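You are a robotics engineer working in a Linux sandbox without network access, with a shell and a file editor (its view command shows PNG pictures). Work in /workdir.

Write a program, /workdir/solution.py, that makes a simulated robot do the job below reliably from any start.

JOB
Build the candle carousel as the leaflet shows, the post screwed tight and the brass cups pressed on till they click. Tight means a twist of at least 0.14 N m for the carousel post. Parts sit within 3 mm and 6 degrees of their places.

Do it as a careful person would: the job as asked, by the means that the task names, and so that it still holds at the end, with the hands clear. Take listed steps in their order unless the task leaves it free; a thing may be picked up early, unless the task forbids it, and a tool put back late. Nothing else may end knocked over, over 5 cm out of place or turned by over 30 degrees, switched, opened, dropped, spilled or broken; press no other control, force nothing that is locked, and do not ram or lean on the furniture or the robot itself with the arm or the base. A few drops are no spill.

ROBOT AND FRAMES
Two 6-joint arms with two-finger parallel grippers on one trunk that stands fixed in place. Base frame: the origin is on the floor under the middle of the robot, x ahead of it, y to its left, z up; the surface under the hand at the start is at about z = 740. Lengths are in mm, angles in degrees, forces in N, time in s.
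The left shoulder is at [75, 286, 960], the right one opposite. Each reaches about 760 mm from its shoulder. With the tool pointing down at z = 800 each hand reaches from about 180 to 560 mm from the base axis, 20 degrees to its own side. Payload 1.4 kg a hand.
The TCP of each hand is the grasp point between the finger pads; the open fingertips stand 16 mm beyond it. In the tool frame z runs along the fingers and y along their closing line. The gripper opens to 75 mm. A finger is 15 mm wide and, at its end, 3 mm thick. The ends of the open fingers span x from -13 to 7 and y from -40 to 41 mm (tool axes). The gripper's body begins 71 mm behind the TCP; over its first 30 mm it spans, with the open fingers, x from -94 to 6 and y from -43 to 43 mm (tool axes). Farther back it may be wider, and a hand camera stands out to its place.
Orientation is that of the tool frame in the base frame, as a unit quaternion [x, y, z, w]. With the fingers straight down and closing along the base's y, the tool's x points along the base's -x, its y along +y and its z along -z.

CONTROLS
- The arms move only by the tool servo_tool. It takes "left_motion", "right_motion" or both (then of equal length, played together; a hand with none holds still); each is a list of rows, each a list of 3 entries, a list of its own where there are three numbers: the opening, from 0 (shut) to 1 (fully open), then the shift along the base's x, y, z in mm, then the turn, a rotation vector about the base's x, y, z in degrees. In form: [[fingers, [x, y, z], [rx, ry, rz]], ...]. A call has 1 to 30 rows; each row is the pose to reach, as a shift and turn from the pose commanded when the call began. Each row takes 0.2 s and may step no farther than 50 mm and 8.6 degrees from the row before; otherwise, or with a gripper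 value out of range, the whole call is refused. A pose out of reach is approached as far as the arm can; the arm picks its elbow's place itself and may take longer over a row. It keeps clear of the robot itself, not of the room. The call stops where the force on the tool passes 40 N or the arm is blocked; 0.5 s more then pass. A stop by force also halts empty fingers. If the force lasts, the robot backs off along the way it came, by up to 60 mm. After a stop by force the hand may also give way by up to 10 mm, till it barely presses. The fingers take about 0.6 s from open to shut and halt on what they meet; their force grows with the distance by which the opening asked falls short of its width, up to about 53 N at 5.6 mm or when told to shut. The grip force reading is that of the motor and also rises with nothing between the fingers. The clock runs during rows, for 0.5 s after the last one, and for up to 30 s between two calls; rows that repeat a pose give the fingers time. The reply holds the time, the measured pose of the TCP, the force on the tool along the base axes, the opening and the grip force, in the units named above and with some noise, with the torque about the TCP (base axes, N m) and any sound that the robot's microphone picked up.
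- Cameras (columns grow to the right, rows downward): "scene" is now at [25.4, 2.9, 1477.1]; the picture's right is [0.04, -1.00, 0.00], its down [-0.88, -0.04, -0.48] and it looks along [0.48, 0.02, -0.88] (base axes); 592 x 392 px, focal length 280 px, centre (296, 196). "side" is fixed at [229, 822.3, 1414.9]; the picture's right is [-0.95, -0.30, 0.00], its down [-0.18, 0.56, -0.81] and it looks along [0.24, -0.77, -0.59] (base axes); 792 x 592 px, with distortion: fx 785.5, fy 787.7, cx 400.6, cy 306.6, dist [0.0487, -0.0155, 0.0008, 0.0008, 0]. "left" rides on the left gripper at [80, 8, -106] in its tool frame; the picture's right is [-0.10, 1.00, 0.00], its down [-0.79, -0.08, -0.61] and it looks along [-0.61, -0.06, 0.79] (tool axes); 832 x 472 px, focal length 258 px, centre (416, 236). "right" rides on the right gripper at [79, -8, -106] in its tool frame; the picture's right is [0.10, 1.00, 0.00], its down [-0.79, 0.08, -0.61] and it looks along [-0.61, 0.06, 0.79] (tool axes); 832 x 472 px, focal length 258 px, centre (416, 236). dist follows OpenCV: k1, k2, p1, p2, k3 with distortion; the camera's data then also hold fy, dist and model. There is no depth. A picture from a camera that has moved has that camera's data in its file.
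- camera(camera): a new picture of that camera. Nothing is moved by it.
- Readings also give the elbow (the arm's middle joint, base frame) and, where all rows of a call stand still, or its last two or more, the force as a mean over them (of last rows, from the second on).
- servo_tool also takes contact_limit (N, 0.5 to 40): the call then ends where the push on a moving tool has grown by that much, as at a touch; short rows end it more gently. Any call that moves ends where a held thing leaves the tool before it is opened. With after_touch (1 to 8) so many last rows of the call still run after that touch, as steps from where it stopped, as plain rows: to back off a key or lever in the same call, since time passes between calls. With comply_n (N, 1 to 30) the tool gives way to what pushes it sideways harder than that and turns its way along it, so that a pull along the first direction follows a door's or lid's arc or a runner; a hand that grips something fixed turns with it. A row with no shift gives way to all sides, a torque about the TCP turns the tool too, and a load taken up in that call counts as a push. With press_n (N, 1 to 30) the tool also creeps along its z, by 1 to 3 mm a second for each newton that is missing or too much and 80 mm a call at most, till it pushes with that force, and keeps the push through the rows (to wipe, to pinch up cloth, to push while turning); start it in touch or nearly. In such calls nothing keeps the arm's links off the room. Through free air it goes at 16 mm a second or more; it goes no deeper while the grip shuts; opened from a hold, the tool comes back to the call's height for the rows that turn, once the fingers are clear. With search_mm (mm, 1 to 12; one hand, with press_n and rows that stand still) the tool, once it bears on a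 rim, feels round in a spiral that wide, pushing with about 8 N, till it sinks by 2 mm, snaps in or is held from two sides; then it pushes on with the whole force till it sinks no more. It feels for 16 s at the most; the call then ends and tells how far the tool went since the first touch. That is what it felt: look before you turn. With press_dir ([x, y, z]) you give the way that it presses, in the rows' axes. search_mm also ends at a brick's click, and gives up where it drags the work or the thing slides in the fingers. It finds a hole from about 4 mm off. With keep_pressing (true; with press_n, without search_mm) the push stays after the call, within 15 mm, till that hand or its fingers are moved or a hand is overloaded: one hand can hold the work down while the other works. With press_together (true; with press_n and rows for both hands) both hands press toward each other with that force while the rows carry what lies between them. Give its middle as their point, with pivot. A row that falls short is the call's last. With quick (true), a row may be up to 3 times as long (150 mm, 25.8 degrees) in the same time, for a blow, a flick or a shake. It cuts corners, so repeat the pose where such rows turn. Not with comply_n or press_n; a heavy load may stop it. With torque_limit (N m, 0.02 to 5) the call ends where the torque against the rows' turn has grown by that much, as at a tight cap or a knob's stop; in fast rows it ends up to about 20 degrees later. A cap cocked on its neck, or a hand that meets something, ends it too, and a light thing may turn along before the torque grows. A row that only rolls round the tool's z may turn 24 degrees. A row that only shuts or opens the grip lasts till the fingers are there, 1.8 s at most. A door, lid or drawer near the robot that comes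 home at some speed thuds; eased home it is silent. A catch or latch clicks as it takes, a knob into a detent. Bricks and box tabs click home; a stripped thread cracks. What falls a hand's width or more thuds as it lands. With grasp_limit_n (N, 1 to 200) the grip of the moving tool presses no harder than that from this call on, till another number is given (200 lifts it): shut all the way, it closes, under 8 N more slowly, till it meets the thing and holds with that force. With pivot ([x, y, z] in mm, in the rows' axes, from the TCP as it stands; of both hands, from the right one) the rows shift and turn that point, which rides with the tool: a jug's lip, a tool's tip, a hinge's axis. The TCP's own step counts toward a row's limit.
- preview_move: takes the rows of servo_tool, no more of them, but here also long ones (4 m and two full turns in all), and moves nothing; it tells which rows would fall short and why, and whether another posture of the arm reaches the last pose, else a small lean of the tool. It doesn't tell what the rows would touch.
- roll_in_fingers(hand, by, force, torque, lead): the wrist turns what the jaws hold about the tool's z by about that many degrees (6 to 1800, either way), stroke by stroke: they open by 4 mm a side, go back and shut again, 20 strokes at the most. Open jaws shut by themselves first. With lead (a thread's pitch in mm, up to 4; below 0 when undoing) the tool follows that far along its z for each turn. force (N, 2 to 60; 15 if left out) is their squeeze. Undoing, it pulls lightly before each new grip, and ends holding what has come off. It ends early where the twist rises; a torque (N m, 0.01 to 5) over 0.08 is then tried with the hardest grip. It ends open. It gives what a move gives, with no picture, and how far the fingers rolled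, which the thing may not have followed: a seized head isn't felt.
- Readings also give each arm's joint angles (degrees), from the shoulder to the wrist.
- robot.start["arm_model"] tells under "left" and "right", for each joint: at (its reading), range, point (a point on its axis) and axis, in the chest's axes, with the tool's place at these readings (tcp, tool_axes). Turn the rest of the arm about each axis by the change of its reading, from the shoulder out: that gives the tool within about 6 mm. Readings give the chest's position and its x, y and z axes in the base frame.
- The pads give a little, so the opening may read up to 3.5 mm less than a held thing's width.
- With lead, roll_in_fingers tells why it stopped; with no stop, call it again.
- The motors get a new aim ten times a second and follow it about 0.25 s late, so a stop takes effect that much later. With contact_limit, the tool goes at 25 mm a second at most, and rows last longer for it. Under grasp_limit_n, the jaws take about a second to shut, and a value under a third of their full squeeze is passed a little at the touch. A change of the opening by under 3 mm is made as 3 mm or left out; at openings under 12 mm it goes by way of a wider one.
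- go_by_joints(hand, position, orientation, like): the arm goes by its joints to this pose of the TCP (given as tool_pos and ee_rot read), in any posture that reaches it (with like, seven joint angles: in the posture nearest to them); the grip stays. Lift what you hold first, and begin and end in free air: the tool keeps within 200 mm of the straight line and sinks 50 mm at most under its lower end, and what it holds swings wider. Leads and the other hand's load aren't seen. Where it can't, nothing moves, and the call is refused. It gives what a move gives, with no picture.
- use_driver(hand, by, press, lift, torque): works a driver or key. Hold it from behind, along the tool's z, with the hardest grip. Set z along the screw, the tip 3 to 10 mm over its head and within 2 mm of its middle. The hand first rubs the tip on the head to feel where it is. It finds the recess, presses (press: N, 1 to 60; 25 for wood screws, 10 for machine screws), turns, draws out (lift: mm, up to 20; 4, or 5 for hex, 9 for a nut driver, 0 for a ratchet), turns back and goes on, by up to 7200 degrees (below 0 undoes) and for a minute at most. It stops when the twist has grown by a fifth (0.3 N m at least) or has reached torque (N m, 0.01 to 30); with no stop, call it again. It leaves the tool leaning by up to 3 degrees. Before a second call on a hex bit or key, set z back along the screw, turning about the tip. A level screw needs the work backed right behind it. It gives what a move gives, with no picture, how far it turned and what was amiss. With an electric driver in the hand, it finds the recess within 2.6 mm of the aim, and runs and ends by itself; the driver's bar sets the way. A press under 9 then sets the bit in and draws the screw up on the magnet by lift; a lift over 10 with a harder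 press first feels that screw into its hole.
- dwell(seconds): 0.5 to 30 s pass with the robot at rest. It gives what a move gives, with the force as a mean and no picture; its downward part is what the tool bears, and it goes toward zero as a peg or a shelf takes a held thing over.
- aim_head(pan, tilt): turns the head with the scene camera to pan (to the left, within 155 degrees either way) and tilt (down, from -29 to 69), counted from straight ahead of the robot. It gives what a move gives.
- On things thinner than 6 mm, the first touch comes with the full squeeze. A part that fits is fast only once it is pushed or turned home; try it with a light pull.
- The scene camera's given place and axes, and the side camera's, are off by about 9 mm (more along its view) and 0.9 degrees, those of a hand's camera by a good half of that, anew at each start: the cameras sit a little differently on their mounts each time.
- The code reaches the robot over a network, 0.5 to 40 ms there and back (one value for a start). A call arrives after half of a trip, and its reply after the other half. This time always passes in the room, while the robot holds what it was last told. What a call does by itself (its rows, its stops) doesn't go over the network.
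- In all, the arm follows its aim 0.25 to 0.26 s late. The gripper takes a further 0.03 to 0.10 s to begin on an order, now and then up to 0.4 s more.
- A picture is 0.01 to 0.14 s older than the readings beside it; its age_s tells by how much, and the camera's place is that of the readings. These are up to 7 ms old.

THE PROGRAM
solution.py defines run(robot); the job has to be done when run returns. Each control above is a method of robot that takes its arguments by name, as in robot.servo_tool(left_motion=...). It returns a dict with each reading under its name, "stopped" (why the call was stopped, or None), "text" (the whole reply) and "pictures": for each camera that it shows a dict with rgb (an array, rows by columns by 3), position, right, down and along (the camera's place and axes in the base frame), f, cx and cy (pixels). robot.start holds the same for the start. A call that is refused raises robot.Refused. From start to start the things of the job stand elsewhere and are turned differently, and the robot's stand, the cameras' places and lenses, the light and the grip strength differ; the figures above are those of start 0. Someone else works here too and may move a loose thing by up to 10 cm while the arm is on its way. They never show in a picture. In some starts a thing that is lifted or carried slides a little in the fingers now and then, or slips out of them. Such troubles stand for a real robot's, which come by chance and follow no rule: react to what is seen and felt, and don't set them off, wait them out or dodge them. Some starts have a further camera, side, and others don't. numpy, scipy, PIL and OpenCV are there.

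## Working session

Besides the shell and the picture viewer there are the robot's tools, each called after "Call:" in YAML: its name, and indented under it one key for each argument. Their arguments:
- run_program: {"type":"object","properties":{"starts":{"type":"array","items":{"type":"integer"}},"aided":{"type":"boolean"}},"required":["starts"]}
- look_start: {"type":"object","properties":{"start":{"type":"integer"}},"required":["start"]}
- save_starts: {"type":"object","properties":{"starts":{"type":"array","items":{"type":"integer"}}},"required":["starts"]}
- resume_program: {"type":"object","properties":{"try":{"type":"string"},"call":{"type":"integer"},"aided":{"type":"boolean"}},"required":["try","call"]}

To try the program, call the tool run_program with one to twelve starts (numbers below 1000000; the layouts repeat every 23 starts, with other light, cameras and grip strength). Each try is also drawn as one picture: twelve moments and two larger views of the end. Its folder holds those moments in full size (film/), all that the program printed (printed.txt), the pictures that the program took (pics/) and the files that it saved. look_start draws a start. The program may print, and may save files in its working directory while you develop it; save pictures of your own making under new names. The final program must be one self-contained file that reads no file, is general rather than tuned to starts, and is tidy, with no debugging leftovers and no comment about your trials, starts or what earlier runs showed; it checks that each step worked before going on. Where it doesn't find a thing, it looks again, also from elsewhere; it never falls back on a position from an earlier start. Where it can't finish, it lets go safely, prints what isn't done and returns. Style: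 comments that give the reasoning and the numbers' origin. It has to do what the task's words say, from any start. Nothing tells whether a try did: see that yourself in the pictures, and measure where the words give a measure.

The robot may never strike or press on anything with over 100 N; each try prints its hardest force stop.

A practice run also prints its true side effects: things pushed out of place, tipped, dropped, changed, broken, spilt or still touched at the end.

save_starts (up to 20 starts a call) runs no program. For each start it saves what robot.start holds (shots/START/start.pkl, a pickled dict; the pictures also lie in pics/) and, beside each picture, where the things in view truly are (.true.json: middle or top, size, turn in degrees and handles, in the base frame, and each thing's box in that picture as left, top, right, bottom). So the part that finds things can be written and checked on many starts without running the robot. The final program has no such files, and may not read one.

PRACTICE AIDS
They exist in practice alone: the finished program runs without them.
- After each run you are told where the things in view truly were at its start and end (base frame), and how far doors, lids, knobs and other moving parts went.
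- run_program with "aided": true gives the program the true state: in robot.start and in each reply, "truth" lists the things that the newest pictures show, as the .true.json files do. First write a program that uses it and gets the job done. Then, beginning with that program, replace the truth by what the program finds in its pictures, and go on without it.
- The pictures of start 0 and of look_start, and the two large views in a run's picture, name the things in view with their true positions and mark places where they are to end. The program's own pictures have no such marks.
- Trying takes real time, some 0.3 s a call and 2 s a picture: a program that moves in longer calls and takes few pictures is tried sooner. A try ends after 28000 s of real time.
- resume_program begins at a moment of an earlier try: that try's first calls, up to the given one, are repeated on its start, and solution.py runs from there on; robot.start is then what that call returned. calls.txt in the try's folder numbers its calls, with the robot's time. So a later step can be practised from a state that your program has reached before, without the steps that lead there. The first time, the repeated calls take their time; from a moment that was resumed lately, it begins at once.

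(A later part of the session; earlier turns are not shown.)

View /workdir/v/a.png

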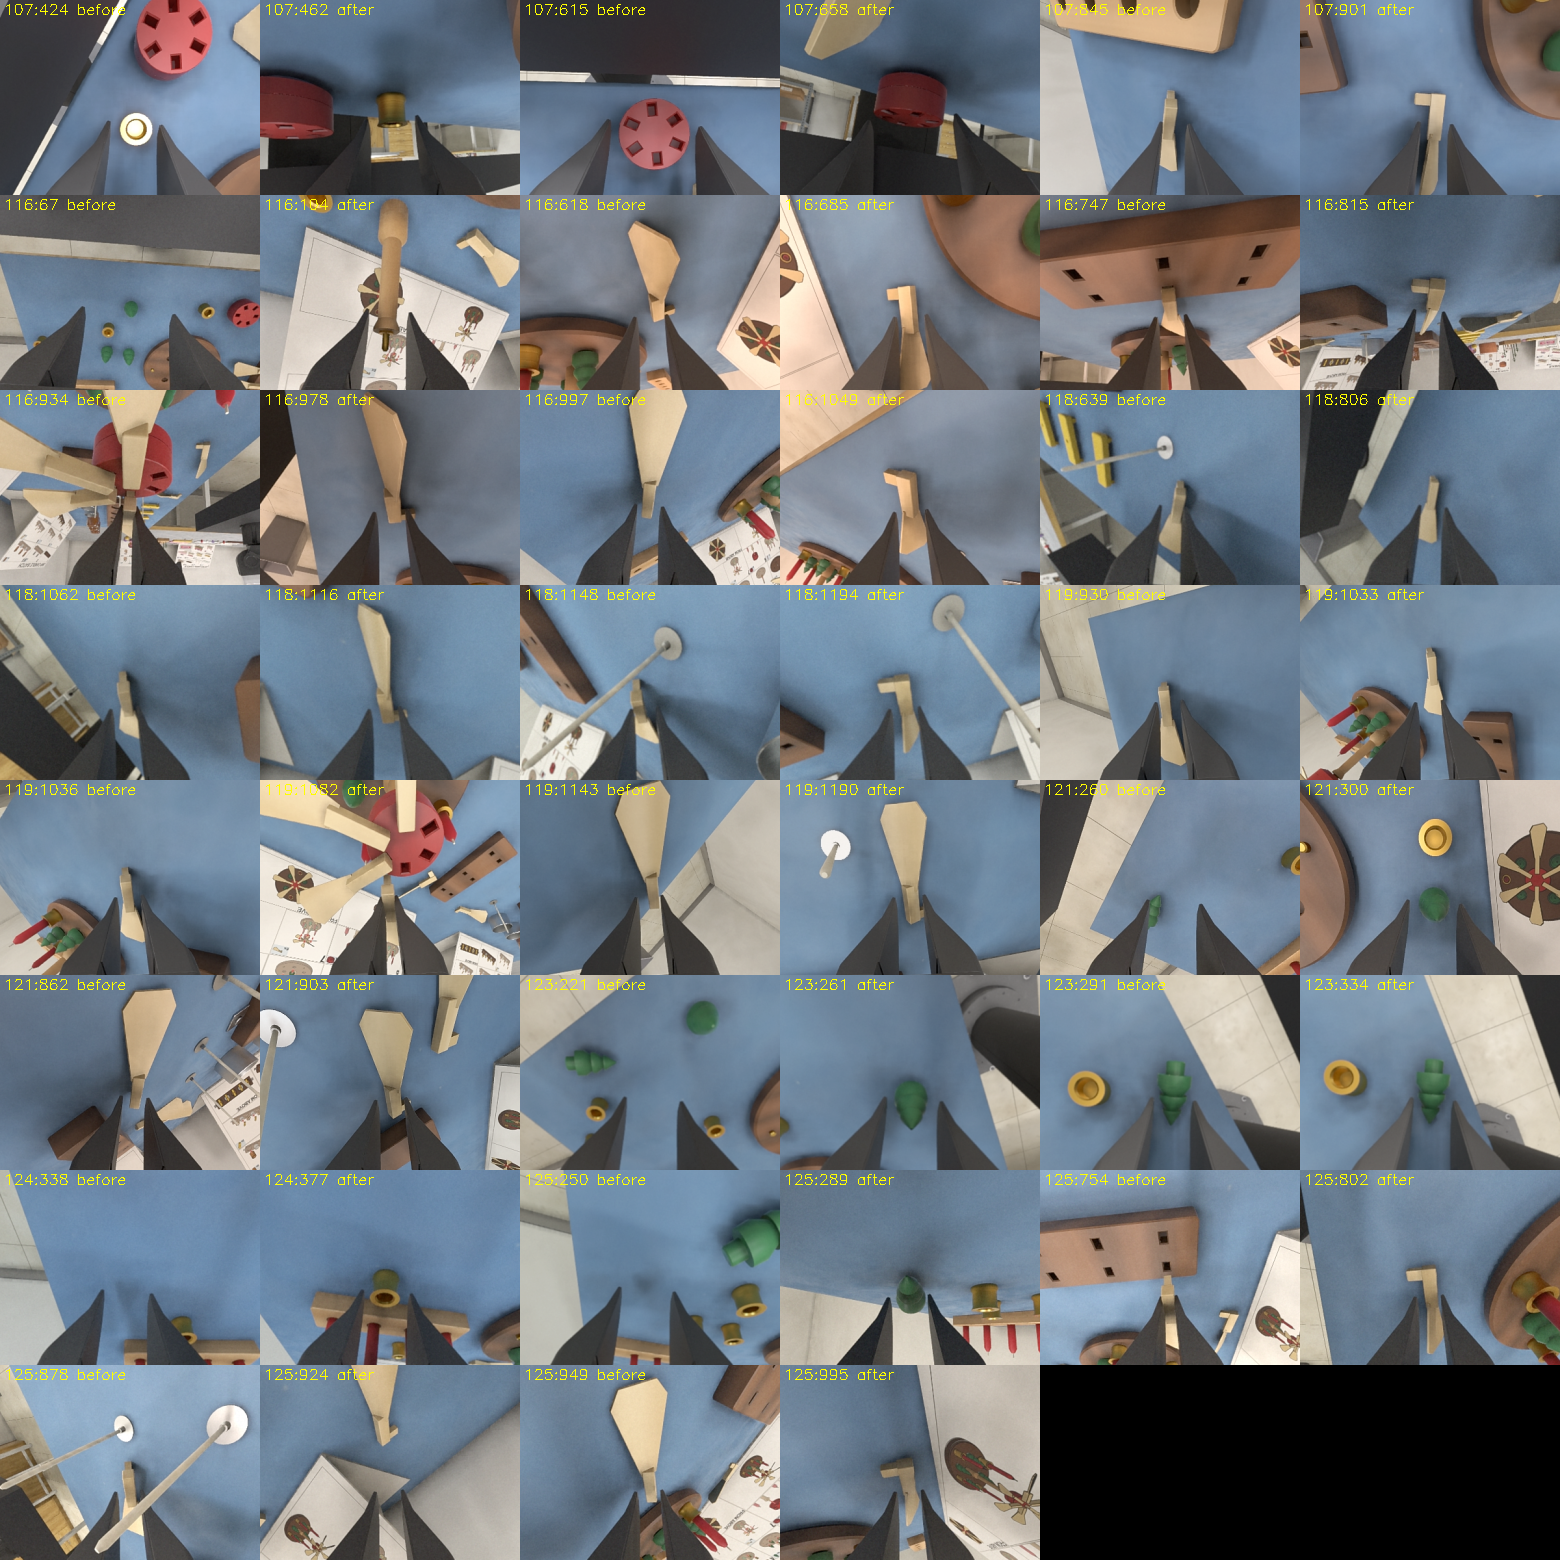

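```bash
cd /workdir; ls -la solution.py main.py single_058.py 2>/dev/null; cmp solution.py single_058.py && echo "solution.py == single_058.py"; python3 -m py_compile solution.py && echo compiles; wc -l solution.py; echo "--- imports"; grep -nE '^\s*(import|from) ' solution.py; echo "--- file access / aids / trial references"; grep -nE 'open\(|imread|imwrite|np\.load|np\.save|pickle|"truth"|\btrial\b|\bstart [0-9]+|run 0[0-9]+|TODO|DEBUG' solution.py; echo "--- dirs"; ls -d */ | head -80
```

```text
-rw-r--r-- 1 agent agent 128181 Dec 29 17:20 main.py
-rw-r--r-- 1 agent agent 128181 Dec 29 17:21 single_058.py
-rw-r--r-- 1 agent agent 128181 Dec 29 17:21 solution.py
solution.py == single_058.py
compiles
2561 solution.py
--- imports
8:import copy
9:import itertools
10:import re
11:from functools import cache, cached_property
13:import cv2
14:import numpy as np
15:from scipy import ndimage
16:from scipy.optimize import least_squares
17:from scipy.spatial import ConvexHull, cKDTree
18:from scipy.spatial.transform import Rotation
--- file access / aids / trial references
--- dirs
__pycache__/
pics/
runs/
shots/
src/
src_036/
src_039/
src_043/
src_044/
src_045/
src_046/
src_049/
src_052/
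src_053/
src_057/
src_058/
start0/
v/
```

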